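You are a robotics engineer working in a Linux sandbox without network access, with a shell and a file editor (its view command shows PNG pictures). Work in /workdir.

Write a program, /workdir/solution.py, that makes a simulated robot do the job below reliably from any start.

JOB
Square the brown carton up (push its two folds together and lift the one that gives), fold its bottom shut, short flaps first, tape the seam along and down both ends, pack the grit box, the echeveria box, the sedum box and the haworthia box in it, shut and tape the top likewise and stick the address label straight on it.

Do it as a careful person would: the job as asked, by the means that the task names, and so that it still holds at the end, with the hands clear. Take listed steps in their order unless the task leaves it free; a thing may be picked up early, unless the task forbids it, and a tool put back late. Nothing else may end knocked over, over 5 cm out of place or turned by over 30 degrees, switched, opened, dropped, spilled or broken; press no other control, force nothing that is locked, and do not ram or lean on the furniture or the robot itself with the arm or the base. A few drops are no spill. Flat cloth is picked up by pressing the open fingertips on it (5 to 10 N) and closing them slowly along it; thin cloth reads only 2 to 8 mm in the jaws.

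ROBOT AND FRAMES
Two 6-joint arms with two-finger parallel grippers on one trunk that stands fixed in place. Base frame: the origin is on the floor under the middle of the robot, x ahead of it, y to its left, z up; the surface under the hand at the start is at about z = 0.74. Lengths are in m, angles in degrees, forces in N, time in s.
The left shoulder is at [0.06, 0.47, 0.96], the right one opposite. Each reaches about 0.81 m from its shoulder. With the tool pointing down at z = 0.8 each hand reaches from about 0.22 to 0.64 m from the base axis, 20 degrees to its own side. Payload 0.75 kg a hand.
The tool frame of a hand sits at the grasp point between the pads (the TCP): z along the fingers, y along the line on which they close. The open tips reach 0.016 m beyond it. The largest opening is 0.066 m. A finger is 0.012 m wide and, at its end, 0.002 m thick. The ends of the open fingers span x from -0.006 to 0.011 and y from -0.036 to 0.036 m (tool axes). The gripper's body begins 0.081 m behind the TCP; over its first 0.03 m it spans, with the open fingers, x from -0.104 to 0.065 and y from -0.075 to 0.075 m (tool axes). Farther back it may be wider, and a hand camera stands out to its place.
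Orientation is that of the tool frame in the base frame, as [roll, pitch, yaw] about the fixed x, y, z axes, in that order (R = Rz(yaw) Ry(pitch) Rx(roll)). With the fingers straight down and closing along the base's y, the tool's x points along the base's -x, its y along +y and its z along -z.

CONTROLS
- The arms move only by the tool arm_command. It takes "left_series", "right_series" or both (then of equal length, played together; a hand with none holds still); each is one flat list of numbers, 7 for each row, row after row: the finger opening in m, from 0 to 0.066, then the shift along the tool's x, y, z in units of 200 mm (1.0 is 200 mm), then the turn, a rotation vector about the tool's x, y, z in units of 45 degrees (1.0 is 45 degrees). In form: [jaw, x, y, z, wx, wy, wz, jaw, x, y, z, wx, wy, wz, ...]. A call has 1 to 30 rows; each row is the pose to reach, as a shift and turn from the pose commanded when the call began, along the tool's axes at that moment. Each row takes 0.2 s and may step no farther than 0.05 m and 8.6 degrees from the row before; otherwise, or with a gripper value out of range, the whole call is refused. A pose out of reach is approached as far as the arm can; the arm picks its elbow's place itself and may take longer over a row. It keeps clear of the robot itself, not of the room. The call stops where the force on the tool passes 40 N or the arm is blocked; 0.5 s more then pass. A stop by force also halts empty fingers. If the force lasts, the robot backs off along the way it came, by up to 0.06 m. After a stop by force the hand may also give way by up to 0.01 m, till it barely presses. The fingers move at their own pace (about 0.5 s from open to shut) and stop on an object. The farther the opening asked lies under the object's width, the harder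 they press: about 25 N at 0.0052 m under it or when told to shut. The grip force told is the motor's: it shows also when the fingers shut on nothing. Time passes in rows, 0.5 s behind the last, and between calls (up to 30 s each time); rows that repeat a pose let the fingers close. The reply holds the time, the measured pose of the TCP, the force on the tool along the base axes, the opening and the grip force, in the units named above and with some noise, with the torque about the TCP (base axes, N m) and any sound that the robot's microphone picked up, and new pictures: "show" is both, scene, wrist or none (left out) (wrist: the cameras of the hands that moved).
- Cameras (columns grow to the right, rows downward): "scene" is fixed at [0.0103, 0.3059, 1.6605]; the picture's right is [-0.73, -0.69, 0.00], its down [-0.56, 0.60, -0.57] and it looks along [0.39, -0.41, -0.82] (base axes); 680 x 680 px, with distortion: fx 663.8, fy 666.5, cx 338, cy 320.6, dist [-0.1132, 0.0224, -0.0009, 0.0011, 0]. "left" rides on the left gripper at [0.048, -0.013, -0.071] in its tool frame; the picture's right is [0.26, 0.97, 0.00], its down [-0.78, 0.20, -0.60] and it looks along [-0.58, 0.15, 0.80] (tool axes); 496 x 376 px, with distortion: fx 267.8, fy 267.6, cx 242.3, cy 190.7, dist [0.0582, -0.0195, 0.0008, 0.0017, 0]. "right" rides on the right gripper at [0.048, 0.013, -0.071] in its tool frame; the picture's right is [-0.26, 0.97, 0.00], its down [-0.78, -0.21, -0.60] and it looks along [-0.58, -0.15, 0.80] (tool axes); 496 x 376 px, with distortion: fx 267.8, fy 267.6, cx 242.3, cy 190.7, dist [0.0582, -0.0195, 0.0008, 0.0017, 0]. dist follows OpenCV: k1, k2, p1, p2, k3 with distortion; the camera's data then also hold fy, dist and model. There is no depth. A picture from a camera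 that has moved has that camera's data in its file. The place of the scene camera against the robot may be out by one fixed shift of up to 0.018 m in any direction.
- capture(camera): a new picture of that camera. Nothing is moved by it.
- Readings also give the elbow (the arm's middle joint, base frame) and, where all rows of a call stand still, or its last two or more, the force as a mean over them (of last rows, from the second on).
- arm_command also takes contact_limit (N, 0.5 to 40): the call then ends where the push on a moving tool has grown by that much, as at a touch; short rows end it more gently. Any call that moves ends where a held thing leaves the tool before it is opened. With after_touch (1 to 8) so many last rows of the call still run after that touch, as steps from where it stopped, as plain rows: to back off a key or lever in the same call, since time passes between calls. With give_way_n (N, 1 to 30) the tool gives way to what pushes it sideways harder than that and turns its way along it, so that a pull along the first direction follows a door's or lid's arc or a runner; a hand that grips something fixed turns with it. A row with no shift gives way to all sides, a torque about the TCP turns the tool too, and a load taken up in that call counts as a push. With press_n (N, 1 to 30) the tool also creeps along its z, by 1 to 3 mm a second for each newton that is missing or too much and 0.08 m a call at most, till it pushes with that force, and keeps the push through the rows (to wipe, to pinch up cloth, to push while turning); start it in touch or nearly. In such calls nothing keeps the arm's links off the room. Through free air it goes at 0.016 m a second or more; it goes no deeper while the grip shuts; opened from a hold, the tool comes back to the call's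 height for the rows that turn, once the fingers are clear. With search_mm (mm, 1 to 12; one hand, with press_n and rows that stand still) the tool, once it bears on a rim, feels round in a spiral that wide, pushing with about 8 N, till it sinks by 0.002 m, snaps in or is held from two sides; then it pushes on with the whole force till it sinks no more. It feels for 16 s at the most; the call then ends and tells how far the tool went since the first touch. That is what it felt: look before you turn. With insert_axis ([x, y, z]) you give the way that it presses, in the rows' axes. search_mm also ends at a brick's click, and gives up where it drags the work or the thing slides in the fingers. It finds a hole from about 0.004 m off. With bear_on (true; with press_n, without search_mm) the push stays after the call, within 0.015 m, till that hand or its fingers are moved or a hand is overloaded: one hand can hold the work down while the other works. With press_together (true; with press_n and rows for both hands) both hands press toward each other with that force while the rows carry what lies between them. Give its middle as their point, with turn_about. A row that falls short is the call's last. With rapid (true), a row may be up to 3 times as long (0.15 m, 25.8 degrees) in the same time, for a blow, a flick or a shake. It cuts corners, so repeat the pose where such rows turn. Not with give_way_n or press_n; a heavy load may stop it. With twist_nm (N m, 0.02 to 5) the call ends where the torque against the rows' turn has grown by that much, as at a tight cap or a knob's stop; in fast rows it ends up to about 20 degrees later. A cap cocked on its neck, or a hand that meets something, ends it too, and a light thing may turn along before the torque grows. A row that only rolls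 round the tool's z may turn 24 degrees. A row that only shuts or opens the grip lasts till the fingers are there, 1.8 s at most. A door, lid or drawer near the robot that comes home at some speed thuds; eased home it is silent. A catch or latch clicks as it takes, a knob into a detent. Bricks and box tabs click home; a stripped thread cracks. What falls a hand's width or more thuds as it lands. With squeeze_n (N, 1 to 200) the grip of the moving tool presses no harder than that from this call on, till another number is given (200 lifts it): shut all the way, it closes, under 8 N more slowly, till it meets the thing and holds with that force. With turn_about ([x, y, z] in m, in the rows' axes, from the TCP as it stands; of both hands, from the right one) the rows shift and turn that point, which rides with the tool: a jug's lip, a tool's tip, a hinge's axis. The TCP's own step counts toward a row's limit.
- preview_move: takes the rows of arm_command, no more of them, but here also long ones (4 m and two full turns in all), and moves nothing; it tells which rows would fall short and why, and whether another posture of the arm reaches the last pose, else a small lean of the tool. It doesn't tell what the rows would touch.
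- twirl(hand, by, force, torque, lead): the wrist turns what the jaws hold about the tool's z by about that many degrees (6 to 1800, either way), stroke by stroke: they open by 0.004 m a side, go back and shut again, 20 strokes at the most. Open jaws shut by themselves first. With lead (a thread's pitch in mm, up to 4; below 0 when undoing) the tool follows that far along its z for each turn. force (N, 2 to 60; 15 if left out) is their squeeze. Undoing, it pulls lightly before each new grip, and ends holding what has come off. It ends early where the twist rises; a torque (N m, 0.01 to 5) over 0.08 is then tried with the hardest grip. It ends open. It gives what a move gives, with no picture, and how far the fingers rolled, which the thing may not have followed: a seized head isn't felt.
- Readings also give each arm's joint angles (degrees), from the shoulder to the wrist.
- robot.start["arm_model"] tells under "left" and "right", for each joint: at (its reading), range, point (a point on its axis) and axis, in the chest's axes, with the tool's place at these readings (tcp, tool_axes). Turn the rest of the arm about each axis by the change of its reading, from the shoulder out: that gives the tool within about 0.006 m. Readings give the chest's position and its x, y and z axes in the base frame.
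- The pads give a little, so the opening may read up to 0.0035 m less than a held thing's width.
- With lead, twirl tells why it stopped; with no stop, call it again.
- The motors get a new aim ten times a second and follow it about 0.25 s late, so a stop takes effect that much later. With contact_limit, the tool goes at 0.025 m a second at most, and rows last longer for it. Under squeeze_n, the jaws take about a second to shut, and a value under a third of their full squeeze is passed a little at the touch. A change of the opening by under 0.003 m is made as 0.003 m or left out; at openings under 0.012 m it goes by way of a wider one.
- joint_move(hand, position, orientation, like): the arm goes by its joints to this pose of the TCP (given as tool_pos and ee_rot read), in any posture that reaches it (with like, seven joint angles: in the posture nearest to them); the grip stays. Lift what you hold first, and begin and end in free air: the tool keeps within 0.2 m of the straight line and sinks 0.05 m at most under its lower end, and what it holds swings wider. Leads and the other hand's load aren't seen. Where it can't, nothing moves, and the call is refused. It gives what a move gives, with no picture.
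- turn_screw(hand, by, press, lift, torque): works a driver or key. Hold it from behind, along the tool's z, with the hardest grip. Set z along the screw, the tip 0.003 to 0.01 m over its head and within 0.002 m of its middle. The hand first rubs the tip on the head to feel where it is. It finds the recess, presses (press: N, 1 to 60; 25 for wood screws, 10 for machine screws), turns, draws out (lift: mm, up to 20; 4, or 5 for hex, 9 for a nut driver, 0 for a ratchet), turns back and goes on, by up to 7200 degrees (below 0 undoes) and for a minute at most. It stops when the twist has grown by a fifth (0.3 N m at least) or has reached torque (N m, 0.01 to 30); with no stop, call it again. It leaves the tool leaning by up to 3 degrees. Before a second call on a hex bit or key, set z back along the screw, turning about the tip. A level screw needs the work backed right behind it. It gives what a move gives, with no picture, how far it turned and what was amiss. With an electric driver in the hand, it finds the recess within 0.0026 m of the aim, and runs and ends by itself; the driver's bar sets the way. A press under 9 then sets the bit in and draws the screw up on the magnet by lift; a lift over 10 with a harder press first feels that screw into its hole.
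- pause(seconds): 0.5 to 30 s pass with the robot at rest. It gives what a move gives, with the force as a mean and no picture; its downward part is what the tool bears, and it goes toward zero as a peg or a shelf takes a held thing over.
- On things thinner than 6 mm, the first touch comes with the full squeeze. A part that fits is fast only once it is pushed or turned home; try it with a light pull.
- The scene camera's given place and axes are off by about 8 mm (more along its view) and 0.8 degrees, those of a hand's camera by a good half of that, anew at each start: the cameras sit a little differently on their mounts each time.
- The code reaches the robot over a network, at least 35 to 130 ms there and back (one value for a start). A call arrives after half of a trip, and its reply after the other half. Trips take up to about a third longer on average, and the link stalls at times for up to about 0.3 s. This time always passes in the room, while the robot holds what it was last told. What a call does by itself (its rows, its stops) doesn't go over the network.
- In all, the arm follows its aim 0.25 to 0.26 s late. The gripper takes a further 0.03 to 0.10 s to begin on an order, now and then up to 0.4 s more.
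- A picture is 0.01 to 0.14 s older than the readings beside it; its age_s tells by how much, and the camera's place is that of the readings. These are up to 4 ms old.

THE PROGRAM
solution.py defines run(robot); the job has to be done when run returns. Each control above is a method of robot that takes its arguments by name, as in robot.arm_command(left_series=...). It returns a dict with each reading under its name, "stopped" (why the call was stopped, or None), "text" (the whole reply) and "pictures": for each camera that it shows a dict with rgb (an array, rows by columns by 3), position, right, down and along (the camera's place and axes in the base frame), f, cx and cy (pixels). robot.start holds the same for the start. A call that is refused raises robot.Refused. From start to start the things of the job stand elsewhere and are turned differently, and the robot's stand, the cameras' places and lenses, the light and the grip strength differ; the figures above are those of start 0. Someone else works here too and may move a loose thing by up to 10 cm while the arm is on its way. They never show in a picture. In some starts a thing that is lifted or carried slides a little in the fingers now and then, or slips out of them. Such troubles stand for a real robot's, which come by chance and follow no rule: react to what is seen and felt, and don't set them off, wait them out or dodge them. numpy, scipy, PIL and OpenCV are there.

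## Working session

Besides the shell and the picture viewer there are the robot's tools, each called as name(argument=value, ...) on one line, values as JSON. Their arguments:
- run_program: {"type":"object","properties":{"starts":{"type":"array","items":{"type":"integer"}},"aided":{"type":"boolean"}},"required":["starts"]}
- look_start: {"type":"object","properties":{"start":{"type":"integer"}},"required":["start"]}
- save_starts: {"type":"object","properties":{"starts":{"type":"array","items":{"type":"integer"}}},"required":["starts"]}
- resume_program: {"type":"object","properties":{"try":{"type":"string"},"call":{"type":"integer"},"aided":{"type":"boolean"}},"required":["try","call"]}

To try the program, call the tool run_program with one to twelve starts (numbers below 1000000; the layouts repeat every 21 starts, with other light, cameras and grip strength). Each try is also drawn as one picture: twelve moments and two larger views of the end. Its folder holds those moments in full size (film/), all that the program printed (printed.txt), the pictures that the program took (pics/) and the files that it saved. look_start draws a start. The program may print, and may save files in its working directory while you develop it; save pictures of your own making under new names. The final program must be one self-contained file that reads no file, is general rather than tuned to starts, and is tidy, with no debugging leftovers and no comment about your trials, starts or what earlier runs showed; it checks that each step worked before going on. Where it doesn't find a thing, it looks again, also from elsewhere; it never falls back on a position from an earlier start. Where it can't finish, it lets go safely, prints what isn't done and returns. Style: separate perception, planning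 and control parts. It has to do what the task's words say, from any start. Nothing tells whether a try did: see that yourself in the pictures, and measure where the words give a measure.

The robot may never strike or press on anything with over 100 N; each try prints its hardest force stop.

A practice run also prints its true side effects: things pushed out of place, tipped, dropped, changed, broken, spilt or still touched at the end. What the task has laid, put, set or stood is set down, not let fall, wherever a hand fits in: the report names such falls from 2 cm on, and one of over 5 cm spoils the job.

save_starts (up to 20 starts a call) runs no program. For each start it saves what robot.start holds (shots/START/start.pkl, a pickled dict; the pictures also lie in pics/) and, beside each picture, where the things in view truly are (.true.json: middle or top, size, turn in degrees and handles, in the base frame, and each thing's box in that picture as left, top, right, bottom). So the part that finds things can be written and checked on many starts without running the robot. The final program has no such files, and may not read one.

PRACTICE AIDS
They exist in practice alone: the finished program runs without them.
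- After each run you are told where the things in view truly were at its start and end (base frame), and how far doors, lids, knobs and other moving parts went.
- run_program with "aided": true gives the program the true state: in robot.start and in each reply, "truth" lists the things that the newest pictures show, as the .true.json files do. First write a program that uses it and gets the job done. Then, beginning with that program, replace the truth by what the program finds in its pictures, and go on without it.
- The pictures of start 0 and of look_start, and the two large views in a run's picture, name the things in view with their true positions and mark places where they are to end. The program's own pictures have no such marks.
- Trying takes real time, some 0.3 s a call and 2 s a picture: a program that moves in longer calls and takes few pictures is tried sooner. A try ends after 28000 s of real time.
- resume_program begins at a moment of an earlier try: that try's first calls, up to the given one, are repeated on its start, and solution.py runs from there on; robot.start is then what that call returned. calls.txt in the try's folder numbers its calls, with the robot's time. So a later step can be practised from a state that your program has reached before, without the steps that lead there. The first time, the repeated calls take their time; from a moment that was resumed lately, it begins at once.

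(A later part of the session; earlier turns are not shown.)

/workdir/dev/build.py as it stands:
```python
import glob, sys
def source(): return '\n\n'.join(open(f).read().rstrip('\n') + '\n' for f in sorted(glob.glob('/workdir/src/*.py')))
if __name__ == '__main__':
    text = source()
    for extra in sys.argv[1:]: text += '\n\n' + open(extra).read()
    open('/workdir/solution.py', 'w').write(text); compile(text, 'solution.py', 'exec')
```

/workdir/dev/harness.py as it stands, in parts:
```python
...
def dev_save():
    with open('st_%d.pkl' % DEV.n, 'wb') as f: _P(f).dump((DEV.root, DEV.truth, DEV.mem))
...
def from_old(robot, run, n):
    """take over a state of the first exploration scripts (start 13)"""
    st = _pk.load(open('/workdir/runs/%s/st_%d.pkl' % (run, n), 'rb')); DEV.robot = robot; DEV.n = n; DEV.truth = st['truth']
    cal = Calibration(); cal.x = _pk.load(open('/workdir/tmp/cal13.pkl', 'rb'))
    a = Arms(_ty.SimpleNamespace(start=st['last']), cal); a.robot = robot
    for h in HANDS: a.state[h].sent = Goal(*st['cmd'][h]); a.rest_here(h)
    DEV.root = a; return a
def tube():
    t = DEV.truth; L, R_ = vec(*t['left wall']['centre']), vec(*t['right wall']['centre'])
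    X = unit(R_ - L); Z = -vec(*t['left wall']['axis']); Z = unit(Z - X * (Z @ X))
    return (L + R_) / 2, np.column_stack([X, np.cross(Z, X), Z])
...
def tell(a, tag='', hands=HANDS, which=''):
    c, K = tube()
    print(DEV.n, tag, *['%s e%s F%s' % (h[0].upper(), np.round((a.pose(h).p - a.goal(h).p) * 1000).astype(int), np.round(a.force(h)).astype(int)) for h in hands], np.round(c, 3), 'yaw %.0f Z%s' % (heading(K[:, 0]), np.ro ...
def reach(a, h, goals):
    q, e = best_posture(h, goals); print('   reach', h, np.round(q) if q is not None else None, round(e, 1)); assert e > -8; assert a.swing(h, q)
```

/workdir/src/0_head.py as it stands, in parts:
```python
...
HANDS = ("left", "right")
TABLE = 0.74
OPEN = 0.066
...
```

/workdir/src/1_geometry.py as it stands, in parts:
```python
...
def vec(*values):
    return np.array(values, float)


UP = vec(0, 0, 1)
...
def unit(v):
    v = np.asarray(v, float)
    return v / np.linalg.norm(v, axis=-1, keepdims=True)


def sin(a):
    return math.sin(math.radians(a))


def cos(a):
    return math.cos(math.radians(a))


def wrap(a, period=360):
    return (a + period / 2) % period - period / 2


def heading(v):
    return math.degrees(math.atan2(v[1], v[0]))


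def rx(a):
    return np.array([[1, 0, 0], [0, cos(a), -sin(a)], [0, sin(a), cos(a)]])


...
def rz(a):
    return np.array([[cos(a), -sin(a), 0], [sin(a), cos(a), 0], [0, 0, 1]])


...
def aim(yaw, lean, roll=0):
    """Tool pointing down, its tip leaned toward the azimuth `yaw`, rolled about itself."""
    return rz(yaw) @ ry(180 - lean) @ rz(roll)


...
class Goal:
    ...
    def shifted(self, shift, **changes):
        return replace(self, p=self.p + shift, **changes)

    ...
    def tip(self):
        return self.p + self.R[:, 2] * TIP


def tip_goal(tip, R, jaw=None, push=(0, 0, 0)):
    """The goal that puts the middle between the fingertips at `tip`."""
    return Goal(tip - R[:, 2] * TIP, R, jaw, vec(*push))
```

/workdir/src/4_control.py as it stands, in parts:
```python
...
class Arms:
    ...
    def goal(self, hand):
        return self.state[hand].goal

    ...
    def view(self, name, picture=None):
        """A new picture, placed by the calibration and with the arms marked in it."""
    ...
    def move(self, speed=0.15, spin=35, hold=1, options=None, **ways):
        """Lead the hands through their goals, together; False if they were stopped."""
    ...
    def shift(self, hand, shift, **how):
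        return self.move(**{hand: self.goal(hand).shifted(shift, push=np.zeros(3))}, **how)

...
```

resume_program(try="019_start13", call=40, aided=true)

```text
start 13: the program ran to its end; ended at 153 s after 14 calls; force stops 0; side effects: none; picture: runs/024_start13/film.png
truly, at the start (base frame, m): brown carton middle [0.43, -0.155, 0.742], turned -90.0 degrees; grit box middle [0.615, -0.047, 0.756], turned 151.0 degrees; brown carton inside top [0.388, -0.155, 0.818], turned -90.0 degrees; echeveria box middle [0.28, 0.183, 0.76], turned 100.0 degrees; sedum box middle [0.469, 0.041, 0.76], turned 115.0 degrees; haworthia box middle [0.427, 0.211, 0.76], turned -160.0 degrees; address label middle [0.578, 0.07, 0.815], turned -90.0 degrees; brown carton left bottom flap middle [0.348, -0.12, 0.748], turned to 0.0 degrees (shut 90.0, open 0.0); brown carton front bottom flap middle [0.344, -0.155, 0.742], turned to 0.0 degrees (shut 90.0, open 0.0); brown carton left wall middle [0.43, -0.12, 0.748], turned to 2.0 degrees (shut 90.0, open 0.0); brown carton left top flap middle [0.512, -0.12, 0.748], turned to 0.0 degrees (shut 90.0, open 0.0); brown carton back bottom flap middle [0.344, -0.305, 0.751], turned to 0.0 degrees (shut 90.0, open 0.0); brown carton front top flap middle [0.516, -0.155, 0.742], turned to 0.0 degrees (shut 90.0, open 0.0); brown carton back wall middle [0.43, -0.305, 0.751], turned to 178.0 degrees (shut 90.0, open 0.0); brown carton right bottom flap middle [0.347, -0.34, 0.744], turned to -0.0 degrees (shut 90.0, open 0.0); brown carton right wall middle [0.43, -0.34, 0.744], turned to 2.0 degrees (shut 90.0, open 0.0)
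truly, at the end (base frame, m): brown carton middle [0.418, -0.072, 0.742], turned -99.0 degrees; grit box middle [0.615, -0.047, 0.756], turned 151.0 degrees; echeveria box middle [0.28, 0.183, 0.76], turned 100.0 degrees; sedum box middle [0.495, 0.082, 0.76], turned 115.0 degrees; haworthia box middle [0.427, 0.211, 0.76], turned -160.0 degrees; address label middle [0.578, 0.07, 0.815], turned -90.0 degrees; brown carton left wall middle [0.431, 0.017, 0.816], turned to 73.3 degrees (shut 90.0, open 0.0); brown carton left bottom flap middle [0.35, 0.03, 0.816], turned to -0.0 degrees (shut 90.0, open 0.0); brown carton back wall middle [0.411, -0.114, 0.889], turned to 106.7 degrees (shut 90.0, open 0.0); brown carton back top flap middle [0.496, -0.127, 0.891], turned to -2.6 degrees (shut 90.0, open 0.0); brown carton right top flap middle [0.479, -0.216, 0.815], turned to 0.2 degrees (shut 90.0, open 0.0); brown carton right wall middle [0.397, -0.204, 0.815], turned to 73.3 degrees (shut 90.0, open 0.0); brown carton left top flap middle [0.512, 0.001, 0.815], turned to 6.9 degrees (shut 90.0, open 0.0); brown carton back bottom flap middle [0.326, -0.101, 0.889], turned to 0.1 degrees (shut 90.0, open 0.0); brown carton right bottom flap middle [0.316, -0.191, 0.815], turned to 0.0 degrees (shut 90.0, open 0.0); label feeder middle [0.611, 0.07, 0.777], turned -90.0 degrees
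truly, parts that move: brown carton left bottom flap turns from 90 (shut) to 0 (open) degrees: 0 at the start, 0 to 0 on the way, -0 at the end; brown carton front bottom flap turns from 90 (shut) to 0 (open) degrees: 0 at the start, 0 to 1.3 on the way, 1.1 at the end; brown carton left wall turns from 90 (shut) to 0 (open) degrees: 2 at the start, 2 to 89 on the way, 73.3 at the end; brown carton left top flap turns from 90 (shut) to 0 (open) degrees: 0 at the start, 0 to 7.7 on the way, 6.9 at the end; brown carton back bottom flap turns from 90 (shut) to 0 (open) degrees: 0 at the start, 0 to 0.1 on the way, 0.1 at the end; brown carton front top flap turns from 90 (shut) to 0 (open) degrees: 0 at the start, -2.1 to 0.3 on the way, -0.3 at the end; brown carton back wall turns from 90 (shut) to 0 (open) degrees: 178 at the start, 91 to 178 on the way, 106.7 at the end; brown carton right bottom flap turns from 90 (shut) to 0 (open) degrees: -0 at the start, -0 to -0 on the way, 0 at the end
   reach left [39. 25. 89. 63. 49. 88.] 27.4
   reach right [  5.  -0. 125.  64.  64.  64.] 38.0
44 beside L e[ 1 -2  3] F[1 0 2] R e[ 1  1 -1] F[1 1 2] [ 0.427 -0.133  0.819] yaw -95 Z[ 1.   -0.08  0.  ] btf=-3 ftf=0 ltf=8 lw=89 rtf=0
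45 squeeze L e[-11 -14   9] F[-4  5  2] R e[-1  7  3] F[-3 -2  1] [ 0.426 -0.13   0.848] yaw -95 Z[ 1.   -0.08  0.01] btf=-3 ftf=-2 ltf=7 lw=54 rtf=0
46 hang L e[ -9 -10   5] F[ 4 -5 -1] R e[-2  8  5] F[ 4  1 -2] [ 0.414 -0.094  0.815] yaw -99 Z[ 0.99 -0.15 -0.  ] btf=-3 ftf=0 ltf=7 lw=73 rtf=0
48 half L e[-11 -12   8] F[-4  4  0] R e[-5 12  5] F[-4  0 -1] [ 0.414 -0.094  0.815] yaw -99 Z[ 0.99 -0.15 -0.  ] btf=-3 ftf=0 ltf=7 lw=73 rtf=0
49 down L e[-13 -15   9] F[-5  4  1] R e[-5 15  6] F[-4 -1  1] [ 0.414 -0.094  0.815] yaw -99 Z[ 0.99 -0.15 -0.  ] btf=-3 ftf=0 ltf=7 lw=73 rtf=0
50 free L e[ 1  0 -2] F[ 5 -4 -2] R e[-1  0 -2] F[ 5  1 -2] [ 0.414 -0.094  0.815] yaw -99 Z[ 0.99 -0.15 -0.  ] btf=-3 ftf=0 ltf=7 lw=73 rtf=0
54  L e[-1 -1 -4] F[-1  0 -3] R e[-2  1  0] F[ 0  1 -3] [ 0.414 -0.094  0.815] yaw -99 Z[ 0.99 -0.15 -0.  ] bbf=0 btf=-3 bw=107 fbf=1? ftf=0? lbf=0 ltf=7 lw=73 rbf=0 rtf=0 rw=73
```

```bash
cd /workdir
cat > tmp/ops.py <<'EOF'
def roll(a, c, K, turn, section, at, goal_xy, goal_yaw, gamma=25, F=5, lift=0.008, log=lambda t: None):
    u = unit(K.T @ UP + (K @ rx(turn)).T @ UP); X = vec(1, 0, 0); dyaw = wrap(goal_yaw - heading(K[:, 0]))
    z = -X * cos(gamma) - u * sin(gamma); x = -u * cos(gamma) + X * sin(gamma); T = np.column_stack([x, np.cross(z, x), z])
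    def hands(c, K, gap, F=0):
        return {'right': tip_goal(c + K @ vec(0.1135 + gap, *at), K @ T, OPEN, -F * K[:, 0]),
                'left': tip_goal(c + K @ vec(-0.1135 - gap, *at), aim(heading(K[:, 0]), 58, 180), 0.0, F * K[:, 0])}
    def on_way(t, lift):
        Ki = rz(dyaw * t) @ K @ rx(turn * t); ci = c + (vec(*goal_xy, 0) - c) * t; ci[2] = TABLE + lift - min((Ki @ vec(0, *q))[2] for q in section); return ci, Ki
    way = [hands(*on_way(i / 12, lift), 0, F) for i in range(13)]
    H = hands(c, K, 0.025)
    for h in HANDS: reach(a, h, [H[h].shifted(UP * 0.12), H[h]] + [w[h] for w in way])
    a.move(**H); log('beside')
    a.move(**{h: [hands(c, K, 0)[h], hands(c, K, 0, F)[h]] for h in H}, speed=0.04, hold=2); log('squeeze')
    a.move(**{h: [w[h] for w in way[:7]] for h in H}, speed=0.07, spin=20); log('half'); a.view('scene')
    a.move(**{h: [w[h] for w in way[7:]] for h in H}, speed=0.07, spin=20); log('turned')
    a.move(**hands(*on_way(1, -0.001), 0, F), speed=0.025); log('down')
    a.move(**{h: [hands(*on_way(1, 0), 0)[h], hands(*on_way(1, 0), 0.03)[h]] for h in H}, speed=0.05); log('free')
    a.move(**{h: a.goal(h).shifted(UP * 0.12) for h in H})
EOF
cat > tmp/e.py <<'EOF'
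def run(robot):
    a = from_old(robot, '019_start13', 40)
    a.shift('right', vec(0, -0.1, 0.06))
    c, K = tube()
    roll(a, c, K, -90, [(y, z) for y in (-0.079, 0.079) for z in (-0.123, 0.123)], (0, 0), (0.40, -0.12), -90, log=lambda t: tell(a, t, which='top'))
    a.view('scene'); a.view('left'); a.view('right'); tell(a); dev_save()
EOF
python3 dev/build.py dev/harness.py tmp/ops.py tmp/e.py
```

```text
(no output)
```

resume_program(try="019_start13", call=40, aided=true)

```text
start 13: the program ran to its end; ended at 152 s after 14 calls; force stops 0; side effects: none; picture: runs/025_start13/film.png
truly, at the start (base frame, m): brown carton middle [0.43, -0.155, 0.742], turned -90.0 degrees; grit box middle [0.615, -0.047, 0.756], turned 151.0 degrees; brown carton inside top [0.388, -0.155, 0.818], turned -90.0 degrees; echeveria box middle [0.28, 0.183, 0.76], turned 100.0 degrees; sedum box middle [0.469, 0.041, 0.76], turned 115.0 degrees; haworthia box middle [0.427, 0.211, 0.76], turned -160.0 degrees; address label middle [0.578, 0.07, 0.815], turned -90.0 degrees; brown carton left bottom flap middle [0.348, -0.12, 0.748], turned to 0.0 degrees (shut 90.0, open 0.0); brown carton front bottom flap middle [0.344, -0.155, 0.742], turned to 0.0 degrees (shut 90.0, open 0.0); brown carton left wall middle [0.43, -0.12, 0.748], turned to 2.0 degrees (shut 90.0, open 0.0); brown carton left top flap middle [0.512, -0.12, 0.748], turned to 0.0 degrees (shut 90.0, open 0.0); brown carton back bottom flap middle [0.344, -0.305, 0.751], turned to 0.0 degrees (shut 90.0, open 0.0); brown carton front top flap middle [0.516, -0.155, 0.742], turned to 0.0 degrees (shut 90.0, open 0.0); brown carton back wall middle [0.43, -0.305, 0.751], turned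 to 178.0 degrees (shut 90.0, open 0.0); brown carton right bottom flap middle [0.347, -0.34, 0.744], turned to -0.0 degrees (shut 90.0, open 0.0); brown carton right wall middle [0.43, -0.34, 0.744], turned to 2.0 degrees (shut 90.0, open 0.0)
truly, at the end (base frame, m): brown carton middle [0.409, -0.089, 0.742], turned -93.0 degrees; grit box middle [0.615, -0.047, 0.756], turned 151.0 degrees; echeveria box middle [0.28, 0.183, 0.76], turned 100.0 degrees; sedum box middle [0.493, 0.074, 0.76], turned 112.0 degrees; haworthia box middle [0.427, 0.211, 0.76], turned -160.0 degrees; address label middle [0.578, 0.07, 0.815], turned -90.0 degrees; brown carton left wall middle [0.414, 0.006, 0.817], turned to 76.6 degrees (shut 90.0, open 0.0); brown carton back wall middle [0.407, -0.123, 0.891], turned to 103.4 degrees (shut 90.0, open 0.0); brown carton right wall middle [0.402, -0.218, 0.816], turned to 76.6 degrees (shut 90.0, open 0.0); brown carton left bottom flap middle [0.332, 0.01, 0.817], turned to -0.0 degrees (shut 90.0, open 0.0); brown carton back top flap middle [0.493, -0.128, 0.893], turned to -2.6 degrees (shut 90.0, open 0.0); brown carton right top flap middle [0.484, -0.222, 0.816], turned to 0.2 degrees (shut 90.0, open 0.0); brown carton left top flap middle [0.496, -0.004, 0.816], turned to 7.6 degrees (shut 90.0, open 0.0); brown carton right bottom flap middle [0.32, -0.213, 0.816], turned to 0.0 degrees (shut 90.0, open 0.0); brown carton back bottom flap middle [0.321, -0.119, 0.891], turned to 0.1 degrees (shut 90.0, open 0.0); brown carton front bottom flap middle [0.323, -0.084, 0.742], turned to 1.1 degrees (shut 90.0, open 0.0)
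truly, parts that move: brown carton left bottom flap turns from 90 (shut) to 0 (open) degrees: 0 at the start, 0 to 0 on the way, -0 at the end; brown carton front bottom flap turns from 90 (shut) to 0 (open) degrees: 0 at the start, 0 to 1.3 on the way, 1.1 at the end; brown carton left wall turns from 90 (shut) to 0 (open) degrees: 2 at the start, 2 to 89 on the way, 76.6 at the end; brown carton left top flap turns from 90 (shut) to 0 (open) degrees: 0 at the start, 0 to 7.7 on the way, 7.6 at the end; brown carton back bottom flap turns from 90 (shut) to 0 (open) degrees: 0 at the start, 0 to 0.1 on the way, 0.1 at the end; brown carton front top flap turns from 90 (shut) to 0 (open) degrees: 0 at the start, -1 to 0.3 on the way, 0.1 at the end; brown carton back wall turns from 90 (shut) to 0 (open) degrees: 178 at the start, 91 to 178 on the way, 103.4 at the end; brown carton right bottom flap turns from 90 (shut) to 0 (open) degrees: -0 at the start, -0 to -0 on the way, 0 at the end
   reach left [36. 33. 82. 68. 52. 82.] 18.6
   reach right [  2.   8. 136. -80. -62. -11.] 16.2
44 beside L e[1 0 2] F[-2  2  2] R e[ 1  1 -1] F[-2  1  3] [ 0.427 -0.133  0.819] yaw -95 Z[ 1.   -0.08  0.  ] btf=-3 ftf=0? ltf=8 lw=89 rtf=0
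45 squeeze L e[5 2 4] F[-5 13  2] R e[ 3 -4 -1] F[-3 -9  3] [ 0.428 -0.132  0.819] yaw -94 Z[ 1.   -0.06  0.  ] btf=-3 ftf=0 ltf=8 lw=89 rtf=0
46 half L e[-7 -9  5] F[ 6 -3 -1] R e[1 4 4] F[-2 -2 -1] [ 0.412 -0.111  0.839] yaw -92 Z[ 1.   -0.04 -0.  ] btf=-3 ftf=-1 ltf=8 lw=64 rtf=0
48 turned L e[ -4 -17  29] F[ 2 -2 11] R e[2 7 6] F[-4 -2  3] [ 0.408 -0.1    0.818] yaw -93 Z[ 1.   -0.06  0.  ] btf=-3 ftf=0 ltf=8 lw=81 rtf=0
49 down L e[ -4 -18  37] F[-1  0 17] R e[ 2  7 10] F[-4 -4  9] [ 0.408 -0.1    0.818] yaw -93 Z[ 1.   -0.06  0.  ] btf=-3 ftf=0 ltf=8 lw=81 rtf=0
50 free L e[ 0  0 -3] F[ 4 -4 -3] R e[1 0 2] F[2 0 1] [ 0.408 -0.106  0.816] yaw -93 Z[ 1.   -0.05 -0.  ] btf=-3 ftf=0 ltf=8 lw=77 rtf=0
54  L e[ 1  0 -4] F[-1  0 -3] R e[-1  0  0] F[ 0  1 -2] [ 0.408 -0.106  0.816] yaw -93 Z[ 1.   -0.05 -0.  ] bbf=0 btf=-3 bw=103 fbf=1 ftf=0? lbf=0 ltf=8 lw=77 rbf=0 rtf=0 rw=77
```

```bash
cd /workdir && ls -la . src dev tmp runs | head -150 && wc -l src/* dev/*.py
```

```text
.:
total 76
drwxr-xr-x  9 agent agent  4096 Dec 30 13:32 .
drwxr-xr-x 22 root  root   4096 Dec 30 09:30 ..
drwxr-xr-x  3 agent agent  4096 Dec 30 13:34 dev
drwxr-xr-x  2 agent agent  4096 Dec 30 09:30 pics
drwxr-xr-x 26 agent agent  4096 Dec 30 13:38 runs
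drwxr-xr-x 22 agent agent  4096 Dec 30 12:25 shots
-rw-r--r--  1 agent agent 34306 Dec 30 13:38 solution.py
drwxr-xr-x  2 agent agent  4096 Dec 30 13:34 src
drwxr-xr-x  3 agent agent  4096 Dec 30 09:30 start0
drwxr-xr-x  2 agent agent  4096 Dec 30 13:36 tmp

dev:
total 80
drwxr-xr-x 3 agent agent 4096 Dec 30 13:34 .
drwxr-xr-x 9 agent agent 4096 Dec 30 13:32 ..
drwxr-xr-x 2 agent agent 4096 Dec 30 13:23 __pycache__
-rw-r--r-- 1 agent agent 5693 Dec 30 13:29 ba.py
-rw-r--r-- 1 agent agent 1979 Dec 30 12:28 base0.py
-rw-r--r-- 1 agent agent  336 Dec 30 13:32 build.py
-rw-r--r-- 1 agent agent 1623 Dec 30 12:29 cam.py
-rw-r--r-- 1 agent agent 1798 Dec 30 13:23 collect.py
-rw-r--r-- 1 agent agent 3503 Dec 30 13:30 fitmodel.py
-rw-r--r-- 1 agent agent 3003 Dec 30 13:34 harness.py
-rw-r--r-- 1 agent agent   85 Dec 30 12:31 hdr.py
-rw-r--r-- 1 agent agent 4134 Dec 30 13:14 kin.py
-rw-r--r-- 1 agent agent  175 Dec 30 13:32 lib.py
-rw-r--r-- 1 agent agent  690 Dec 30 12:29 mont.py
-rw-r--r-- 1 agent agent 5044 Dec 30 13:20 mot.py
-rw-r--r-- 1 agent agent 2196 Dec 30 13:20 ops.py
-rw-r--r-- 1 agent agent 1785 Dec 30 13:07 plan_view.py

runs:
total 112
drwxr-xr-x 26 agent agent  4096 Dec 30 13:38 .
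drwxr-xr-x  9 agent agent  4096 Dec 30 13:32 ..
drwxr-xr-x  4 agent agent  4096 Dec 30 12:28 002_start8
drwxr-xr-x  4 agent agent  4096 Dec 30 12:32 003_start8
drwxr-xr-x  4 agent agent  4096 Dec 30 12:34 004_start11
drwxr-xr-x  4 agent agent  4096 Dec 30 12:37 005_start8
drwxr-xr-x  4 agent agent  4096 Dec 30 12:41 006_start8
drwxr-xr-x  4 agent agent  4096 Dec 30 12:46 007_start1
drwxr-xr-x  4 agent agent  4096 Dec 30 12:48 008_start13
drwxr-xr-x  4 agent agent  4096 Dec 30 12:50 009_start13
drwxr-xr-x  4 agent agent  4096 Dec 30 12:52 010_start13
drwxr-xr-x  4 agent agent  4096 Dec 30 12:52 011_start13
drwxr-xr-x  4 agent agent  4096 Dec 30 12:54 012_start13
drwxr-xr-x  4 agent agent  4096 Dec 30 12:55 013_start13
drwxr-xr-x  4 agent agent  4096 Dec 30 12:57 014_start13
drwxr-xr-x  4 agent agent  4096 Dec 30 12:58 015_start13
drwxr-xr-x  4 agent agent  4096 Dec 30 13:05 016_start13
drwxr-xr-x  4 agent agent  4096 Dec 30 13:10 017_start13
drwxr-xr-x  4 agent agent  4096 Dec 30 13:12 018_start13
drwxr-xr-x  4 agent agent  4096 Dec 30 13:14 019_start13
drwxr-xr-x  4 agent agent  4096 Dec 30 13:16 020_start13
drwxr-xr-x  4 agent agent  4096 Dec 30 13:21 021_start13
drwxr-xr-x  4 agent agent 12288 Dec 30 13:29 022_start13
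drwxr-xr-x  4 agent agent  4096 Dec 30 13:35 023_start13
drwxr-xr-x  4 agent agent  4096 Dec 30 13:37 024_start13
drwxr-xr-x  4 agent agent  4096 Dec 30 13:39 025_start13

src:
total 52
drwxr-xr-x 2 agent agent  4096 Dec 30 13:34 .
drwxr-xr-x 9 agent agent  4096 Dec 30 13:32 ..
-rw-r--r-- 1 agent agent   578 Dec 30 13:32 0_head.py
-rw-r--r-- 1 agent agent  5164 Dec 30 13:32 1_geometry.py
-rw-r--r-- 1 agent agent 10188 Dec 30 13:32 2a_camera.py
-rw-r--r-- 1 agent agent  5019 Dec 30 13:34 3a_body.py
-rw-r--r-- 1 agent agent  8472 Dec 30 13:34 4_control.py

tmp:
total 11432
drwxr-xr-x 2 agent agent    4096 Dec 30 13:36 .
drwxr-xr-x 9 agent agent    4096 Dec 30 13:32 ..
-rw-r--r-- 1 agent agent 1771610 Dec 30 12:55 a.png
-rw-r--r-- 1 agent agent 4152895 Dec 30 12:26 b.png
-rw-r--r-- 1 agent agent 4022023 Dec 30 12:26 c.png
-rw-r--r-- 1 agent agent     388 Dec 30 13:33 cal13.pkl
-rw-r--r-- 1 agent agent     342 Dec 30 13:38 e.py
-rw-r--r-- 1 agent agent 1716680 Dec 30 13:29 m.png
-rw-r--r-- 1 agent agent    4765 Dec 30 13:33 masks.png
-rw-r--r-- 1 agent agent    1526 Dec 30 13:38 ops.py
-rw-r--r-- 1 agent agent     823 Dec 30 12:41 t.py
-rw-r--r-- 1 agent agent    1169 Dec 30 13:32 t1.py
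   22 src/0_head.py
  172 src/1_geometry.py
  205 src/2a_camera.py
  116 src/3a_body.py
  186 src/4_control.py
   76 dev/ba.py
   37 dev/base0.py
    6 dev/build.py
   26 dev/cam.py
   33 dev/collect.py
   49 dev/fitmodel.py
   45 dev/harness.py
    3 dev/hdr.py
   80 dev/kin.py
    4 dev/lib.py
   15 dev/mont.py
   80 dev/mot.py
   36 dev/ops.py
   27 dev/plan_view.py
 1218 total
```

```bash
cd /workdir && cat src/0_head.py src/1_geometry.py src/4_control.py
```

```text
"""Erect a flat carton, tape its bottom, pack four boxes, tape its top and label it.

Lengths are in m, angles in degrees, forces in N; places are in the base frame.
The file has five parts: geometry, perception, planning, control and the job.
"""
import itertools
import math
from dataclasses import dataclass, field, replace

import cv2
import numpy as np
from scipy.optimize import least_squares
from scipy.spatial.transform import Rotation

HANDS = ("left", "right")
TABLE = 0.74
OPEN = 0.066
TIP = 0.016


class Failure(Exception):
    """A step that could not be done."""
# ----------------------------------------------------------------------------
# Geometry and arm kinematics
# ----------------------------------------------------------------------------

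def vec(*values):
    return np.array(values, float)


UP = vec(0, 0, 1)


def norm(v):
    return float(np.linalg.norm(v))


def unit(v):
    v = np.asarray(v, float)
    return v / np.linalg.norm(v, axis=-1, keepdims=True)


def sin(a):
    return math.sin(math.radians(a))


def cos(a):
    return math.cos(math.radians(a))


def wrap(a, period=360):
    return (a + period / 2) % period - period / 2


def heading(v):
    return math.degrees(math.atan2(v[1], v[0]))


def rx(a):
    return np.array([[1, 0, 0], [0, cos(a), -sin(a)], [0, sin(a), cos(a)]])


def ry(a):
    return np.array([[cos(a), 0, sin(a)], [0, 1, 0], [-sin(a), 0, cos(a)]])


def rz(a):
    return np.array([[cos(a), -sin(a), 0], [sin(a), cos(a), 0], [0, 0, 1]])


def turn_of(R):
    return np.degrees(Rotation.from_matrix(R).as_rotvec())


def turned(v):
    return Rotation.from_rotvec(np.radians(v)).as_matrix()


def aim(yaw, lean, roll=0):
    """Tool pointing down, its tip leaned toward the azimuth `yaw`, rolled about itself."""
    return rz(yaw) @ ry(180 - lean) @ rz(roll)


def frame(z, y):
    """Axes with the given z, and y as near to the given y as can be."""
    z = unit(z)
    y = unit(y - z * np.dot(y, z))
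    return np.column_stack([np.cross(y, z), y, z])


SIDE = {"left": -1, "right": 1}
SHOULDER = {"left": vec(0.06, 0.47, 0.96), "right": vec(0.06, -0.47, 0.96)}
UPPER_ARM, FOREARM, HAND, ARM_BEND = 0.30594, 0.3, 0.2, 11.31
JOINT_LOW = vec(-175, -104, 16, -175, -105, -175)
JOINT_HIGH = vec(175, 70, 178, 175, 126, 175)


def forward(hand, q):
    """TCP, tool axes, elbow and wrist for the six joint angles."""
    side = SIDE[hand]
    base = rz(side * q[0])
    elbow = SHOULDER[hand] + base @ ry(q[1] + ARM_BEND)[:, 2] * UPPER_ARM
    fore = base @ ry(q[1] + q[2])
    wrist = elbow + fore[:, 2] * FOREARM
    R = fore @ rz(side * q[3]) @ ry(q[4]) @ rz(side * q[5])
    return wrist + R[:, 2] * HAND, R, elbow, wrist


def joint_axes(hand, q):
    """Direction of each joint's axis and a point on it."""
    side = SIDE[hand]
    _, R, elbow, wrist = forward(hand, q)
    base = rz(side * q[0])
    fore = base @ ry(q[1] + q[2])
    axes = [side * UP, base[:, 1], base[:, 1], side * fore[:, 2],
            (fore @ rz(side * q[3]))[:, 1], side * R[:, 2]]
    return np.array(axes), np.array([SHOULDER[hand]] * 2 + [elbow] + [wrist] * 3)


def inverse(hand, p, R, flipped=False):
    """Joint angles for a tool pose with either bend of the wrist; None if out of reach."""
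    side = SIDE[hand]
    w = p - R[:, 2] * HAND - SHOULDER[hand]
    c = (w @ w - UPPER_ARM ** 2 - FOREARM ** 2) / (2 * UPPER_ARM * FOREARM)
    if c > 1:
        return None
    bend = math.acos(max(c, -1))
    lift = (math.atan2(math.hypot(w[0], w[1]), w[2])
            - math.atan2(FOREARM * math.sin(bend), UPPER_ARM + FOREARM * math.cos(bend)))
    yaw, q2, q3 = heading(w), math.degrees(lift) - ARM_BEND, math.degrees(bend) + ARM_BEND
    M = (rz(yaw) @ ry(q2 + q3)).T @ R
    q4, q6 = heading(M[:, 2]), heading((-M[2, 0], M[2, 1]))
    q5 = math.degrees(math.acos(min(1, max(-1, M[2, 2]))))
    if flipped:
        q4, q5, q6 = wrap(q4 + 180), -q5, wrap(q6 + 180)
    return vec(side * yaw, q2, q3, side * q4, q5, side * q6)


def inverse_near(hand, p, R, near):
    """The joint angles that continue from `near` without a jump."""
    q = inverse(hand, p, R)
    if q is None:
        return None
    other = q * vec(1, 1, 1, 1, -1, 1) + vec(0, 0, 0, 180, 0, 180)
    return min((near + wrap(k - near) for k in (q, other)), key=lambda k: np.abs(k - near).sum())


def joint_margin(q):
    return -math.inf if q is None else float(min((q - JOINT_LOW).min(), (JOINT_HIGH - q).min()))


@dataclass
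class Block:
    """A box in space: its middle, its axes and its three edge lengths."""
    centre: np.ndarray
    R: np.ndarray
    size: np.ndarray

    @property
    def yaw(self):
        return heading(self.R[:, 0])

    def at(self, *local):
        return self.centre + self.R @ vec(*local)

    def corners(self):
        signs = np.array(list(itertools.product((-0.5, 0.5), repeat=3)))
        return self.centre + (signs * self.size) @ self.R.T

    def distance(self, points):
        """Signed distance of each point from the box."""
        d = np.abs((points - self.centre) @ self.R) - self.size / 2
        return np.linalg.norm(np.maximum(d, 0), axis=-1) + np.minimum(d.max(-1), 0)


@dataclass
class Goal:
    """A pose of the TCP, the opening of the fingers and the force to push with there."""
    p: np.ndarray
    R: np.ndarray
    jaw: float = None
    push: np.ndarray = field(default_factory=lambda: np.zeros(3))

    def shifted(self, shift, **changes):
        return replace(self, p=self.p + shift, **changes)

    @property
    def tip(self):
        return self.p + self.R[:, 2] * TIP


def tip_goal(tip, R, jaw=None, push=(0, 0, 0)):
    """The goal that puts the middle between the fingertips at `tip`."""
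    return Goal(tip - R[:, 2] * TIP, R, jaw, vec(*push))
# ----------------------------------------------------------------------------
# Control
# ----------------------------------------------------------------------------

STIFFNESS = np.radians(vec(70, 200, 100, 15, 60, 8))
FRICTION_LAG = vec(0.2, 0.52, 0.35, 0.12, 0.11, 0.2)
SAG = vec(0, 0.17, 0.13, 0.7, 0.45, 0.9)
ROW_TIME = 0.2


def joint_torques(hand, q, force, point):
    axes, points = joint_axes(hand, q)
    return (axes * np.cross(point - points, force)).sum(1)


def gravity_torques(hand, q):
    _, R, elbow, wrist = forward(hand, q)
    links = ((7.8, 0.3 * SHOULDER[hand] + 0.7 * elbow, 2), (7.2, 0.4 * elbow + 0.6 * wrist, 4),
             (7.8, wrist + R @ vec(-0.012, 0, 0.085), 6))
    return sum(joint_torques(hand, q, -weight * UP, centre) * (np.arange(6) < joints)
               for weight, centre, joints in links)


@dataclass
class ArmState:
    goal: Goal          # where the tool truly is to be
    q: np.ndarray       # the true joint angles for that
    sent: Goal          # the pose that the robot was last told
    drift: np.ndarray   # which way each joint last moved, from -1 to 1


class Arms:
    """Moves the arms to true poses, making up for offsets, sag, friction and softness."""

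    def __init__(self, robot, calibration):
        self.robot, self.calibration = robot, calibration
        self.reading = dict(robot.start)
        self.load = {hand: None for hand in HANDS}
        self.state = {}
        for hand in HANDS:
            self.state[hand] = ArmState(None, None, self.read_pose(hand, OPEN), np.zeros(6))
            self.rest_here(hand)

    def call(self, name, **arguments):
        reply = getattr(self.robot, name)(**arguments)
        self.reading.update(reply)
        return reply

    def read_joints(self, hand):
        return np.delete(np.array(self.reading[hand + "_joint angles"], float), 2)

    def read_pose(self, hand, jaw=None):
        R = Rotation.from_euler("xyz", self.reading[hand + "_ee_rot"], degrees=True).as_matrix()
        return Goal(np.array(self.reading[hand + "_tool_pos"], float), R, jaw)

    def joints(self, hand):
        return self.read_joints(hand) + self.calibration.offsets(hand)

    def pose(self, hand):
        """Where the tool truly is."""
        return Goal(*forward(hand, self.joints(hand))[:2], self.state[hand].sent.jaw)

    def goal(self, hand):
        return self.state[hand].goal

    def opening(self, hand):
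        return self.reading[hand + "_grip_width"]

    def force(self, hand):
        return np.array(self.reading[hand + "_force"], float)

    def rest_here(self, hand):
        self.state[hand].goal, self.state[hand].q = self.pose(hand), self.joints(hand)

    def view(self, name, picture=None):
        """A new picture, placed by the calibration and with the arms marked in it."""
        if picture is None:
            picture = self.call("capture", camera=name)["pictures"][name]
        view = View(name, picture, None if name == "scene" else self.read_joints(name))
        self.calibration.place(view)
        hide_robot(view, {h: self.joints(h) for h in HANDS}, {h: self.opening(h) for h in HANDS})
        return view

    def pause(self, seconds):
        self.call("pause", seconds=seconds)

    def order(self, hand, q, push, drift):
        """The joint angles to ask for, so that the joints come to q."""
        tcp, R = forward(hand, q)[:2]
        torque = joint_torques(hand, q, push, tcp)
        if self.load[hand] is not None:
            weight, centre = self.load[hand]
            torque = torque + joint_torques(hand, q, weight * UP, tcp + R @ centre)
        return (q - self.calibration.offsets(hand) - SAG * gravity_torques(hand, q)
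                + FRICTION_LAG * drift + torque / STIFFNESS)

    def swing(self, hand, q):
        """Go to these joint angles through free air."""
        state = self.state[hand]
        drift = np.clip(state.drift + (q - state.q) / FRICTION_LAG, -1, 1)
        asked = self.order(hand, q, np.zeros(3), drift)
        p, R = forward(hand, asked)[:2]
        try:
            reply = self.call("joint_move", hand=hand, position=p.tolist(),
                              orientation=Rotation.from_matrix(R).as_euler("xyz", True).tolist(),
                              like=np.insert(asked, 2, 0).tolist())
        except self.robot.Refused:
            return False
        jaw = state.sent.jaw
        if reply["stopped"] or np.abs(self.joints(hand) - q).max() > 8:
            state.sent = self.read_pose(hand, jaw)
            self.rest_here(hand)
            return False
        self.state[hand] = ArmState(Goal(*forward(hand, q)[:2], jaw), q, Goal(p, R, jaw), drift)
        return True

    def move(self, speed=0.15, spin=35, hold=1, options=None, **ways):
        """Lead the hands through their goals, together; False if they were stopped."""
        ways = {hand: way if isinstance(way, list) else [way] for hand, way in ways.items()}
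        goals = {hand: [self.goal(hand)] for hand in ways}
        for k in range(max(map(len, ways.values()))):
            legs = {hand: (goals[hand][-1], way[min(k, len(way) - 1)])
                    for hand, way in ways.items()}
            count = max(steps_between(a, b, speed * ROW_TIME, spin * ROW_TIME)
                        for a, b in legs.values())
            for hand, (a, b) in legs.items():
                goals[hand] += between(a, b if b.jaw is not None else replace(b, jaw=a.jaw), count)
        states = {hand: self.states_for(hand, way[1:] + way[-1:] * hold)
                  for hand, way in goals.items()}
        rows = self.rows_for(states)
        size = math.ceil(len(rows) / math.ceil(len(rows) / 30))
        return all(self.play(rows[k:k + size], options or {}) for k in range(0, len(rows), size))

    def states_for(self, hand, goals):
        states = [self.state[hand]]
        for goal in goals:
            last = states[-1]
            q = inverse_near(hand, goal.p, goal.R, last.q)
            if joint_margin(q) < -4:
                raise Failure(f"the {hand} arm cannot reach {np.round(goal.p, 3)}")
            drift = np.clip(last.drift + (q - last.q) / FRICTION_LAG, -1, 1)
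            asked = np.clip(self.order(hand, q, goal.push, drift), JOINT_LOW + 1, JOINT_HIGH - 1)
            states.append(ArmState(goal, q, Goal(*forward(hand, asked)[:2], goal.jaw), drift))
        return states

    @staticmethod
    def rows_for(states):
        """One state of each moving arm a row; steps that are too long are divided."""
        rows = []
        for k in range(1, len(next(iter(states.values())))):
            count = max(steps_between(s[k - 1].sent, s[k].sent, 0.047, 8.2)
                        for s in states.values())
            parts = {hand: between(s[k - 1].sent, s[k].sent, count) for hand, s in states.items()}
            rows += [{hand: replace(states[hand][k], sent=parts[hand][i]) for hand in states}
                     for i in range(count)]
        return rows

    def play(self, rows, options):
        arguments = dict(options)
        for hand in rows[0]:
            start = self.state[hand].sent
            arguments[hand + "_series"] = [
                float(value) for sent in (row[hand].sent for row in rows)
                for value in (sent.jaw, *((sent.p - start.p) @ start.R / 0.2),
                              *(turn_of(start.R.T @ sent.R) / 45))]
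        reply = self.call("arm_command", **arguments)
        finished = not reply["stopped"] and not any("out of reach" in key for key in reply)
        for hand in rows[0]:
            way = [self.state[hand].sent] + [row[hand].sent for row in rows]
            self.state[hand] = rows[-1][hand]
            if not finished:
                here = self.read_pose(hand, way[-1].jaw)
                if "row's line" in (reply["stopped"] or ""):
                    here = replace(min(densified(way, 0.0005, 0.2),
                                       key=lambda sent: norm(sent.p - here.p)), jaw=here.jaw)
                self.state[hand].sent = here
                self.rest_here(hand)
        return finished

    def shift(self, hand, shift, **how):
        return self.move(**{hand: self.goal(hand).shifted(shift, push=np.zeros(3))}, **how)

    def grip(self, hand, jaw, squeeze=None, rows=3):
        options = {} if squeeze is None else {"squeeze_n": squeeze}
        self.move(**{hand: replace(self.goal(hand), jaw=jaw)}, hold=rows, options=options)
        return self.opening(hand)
```

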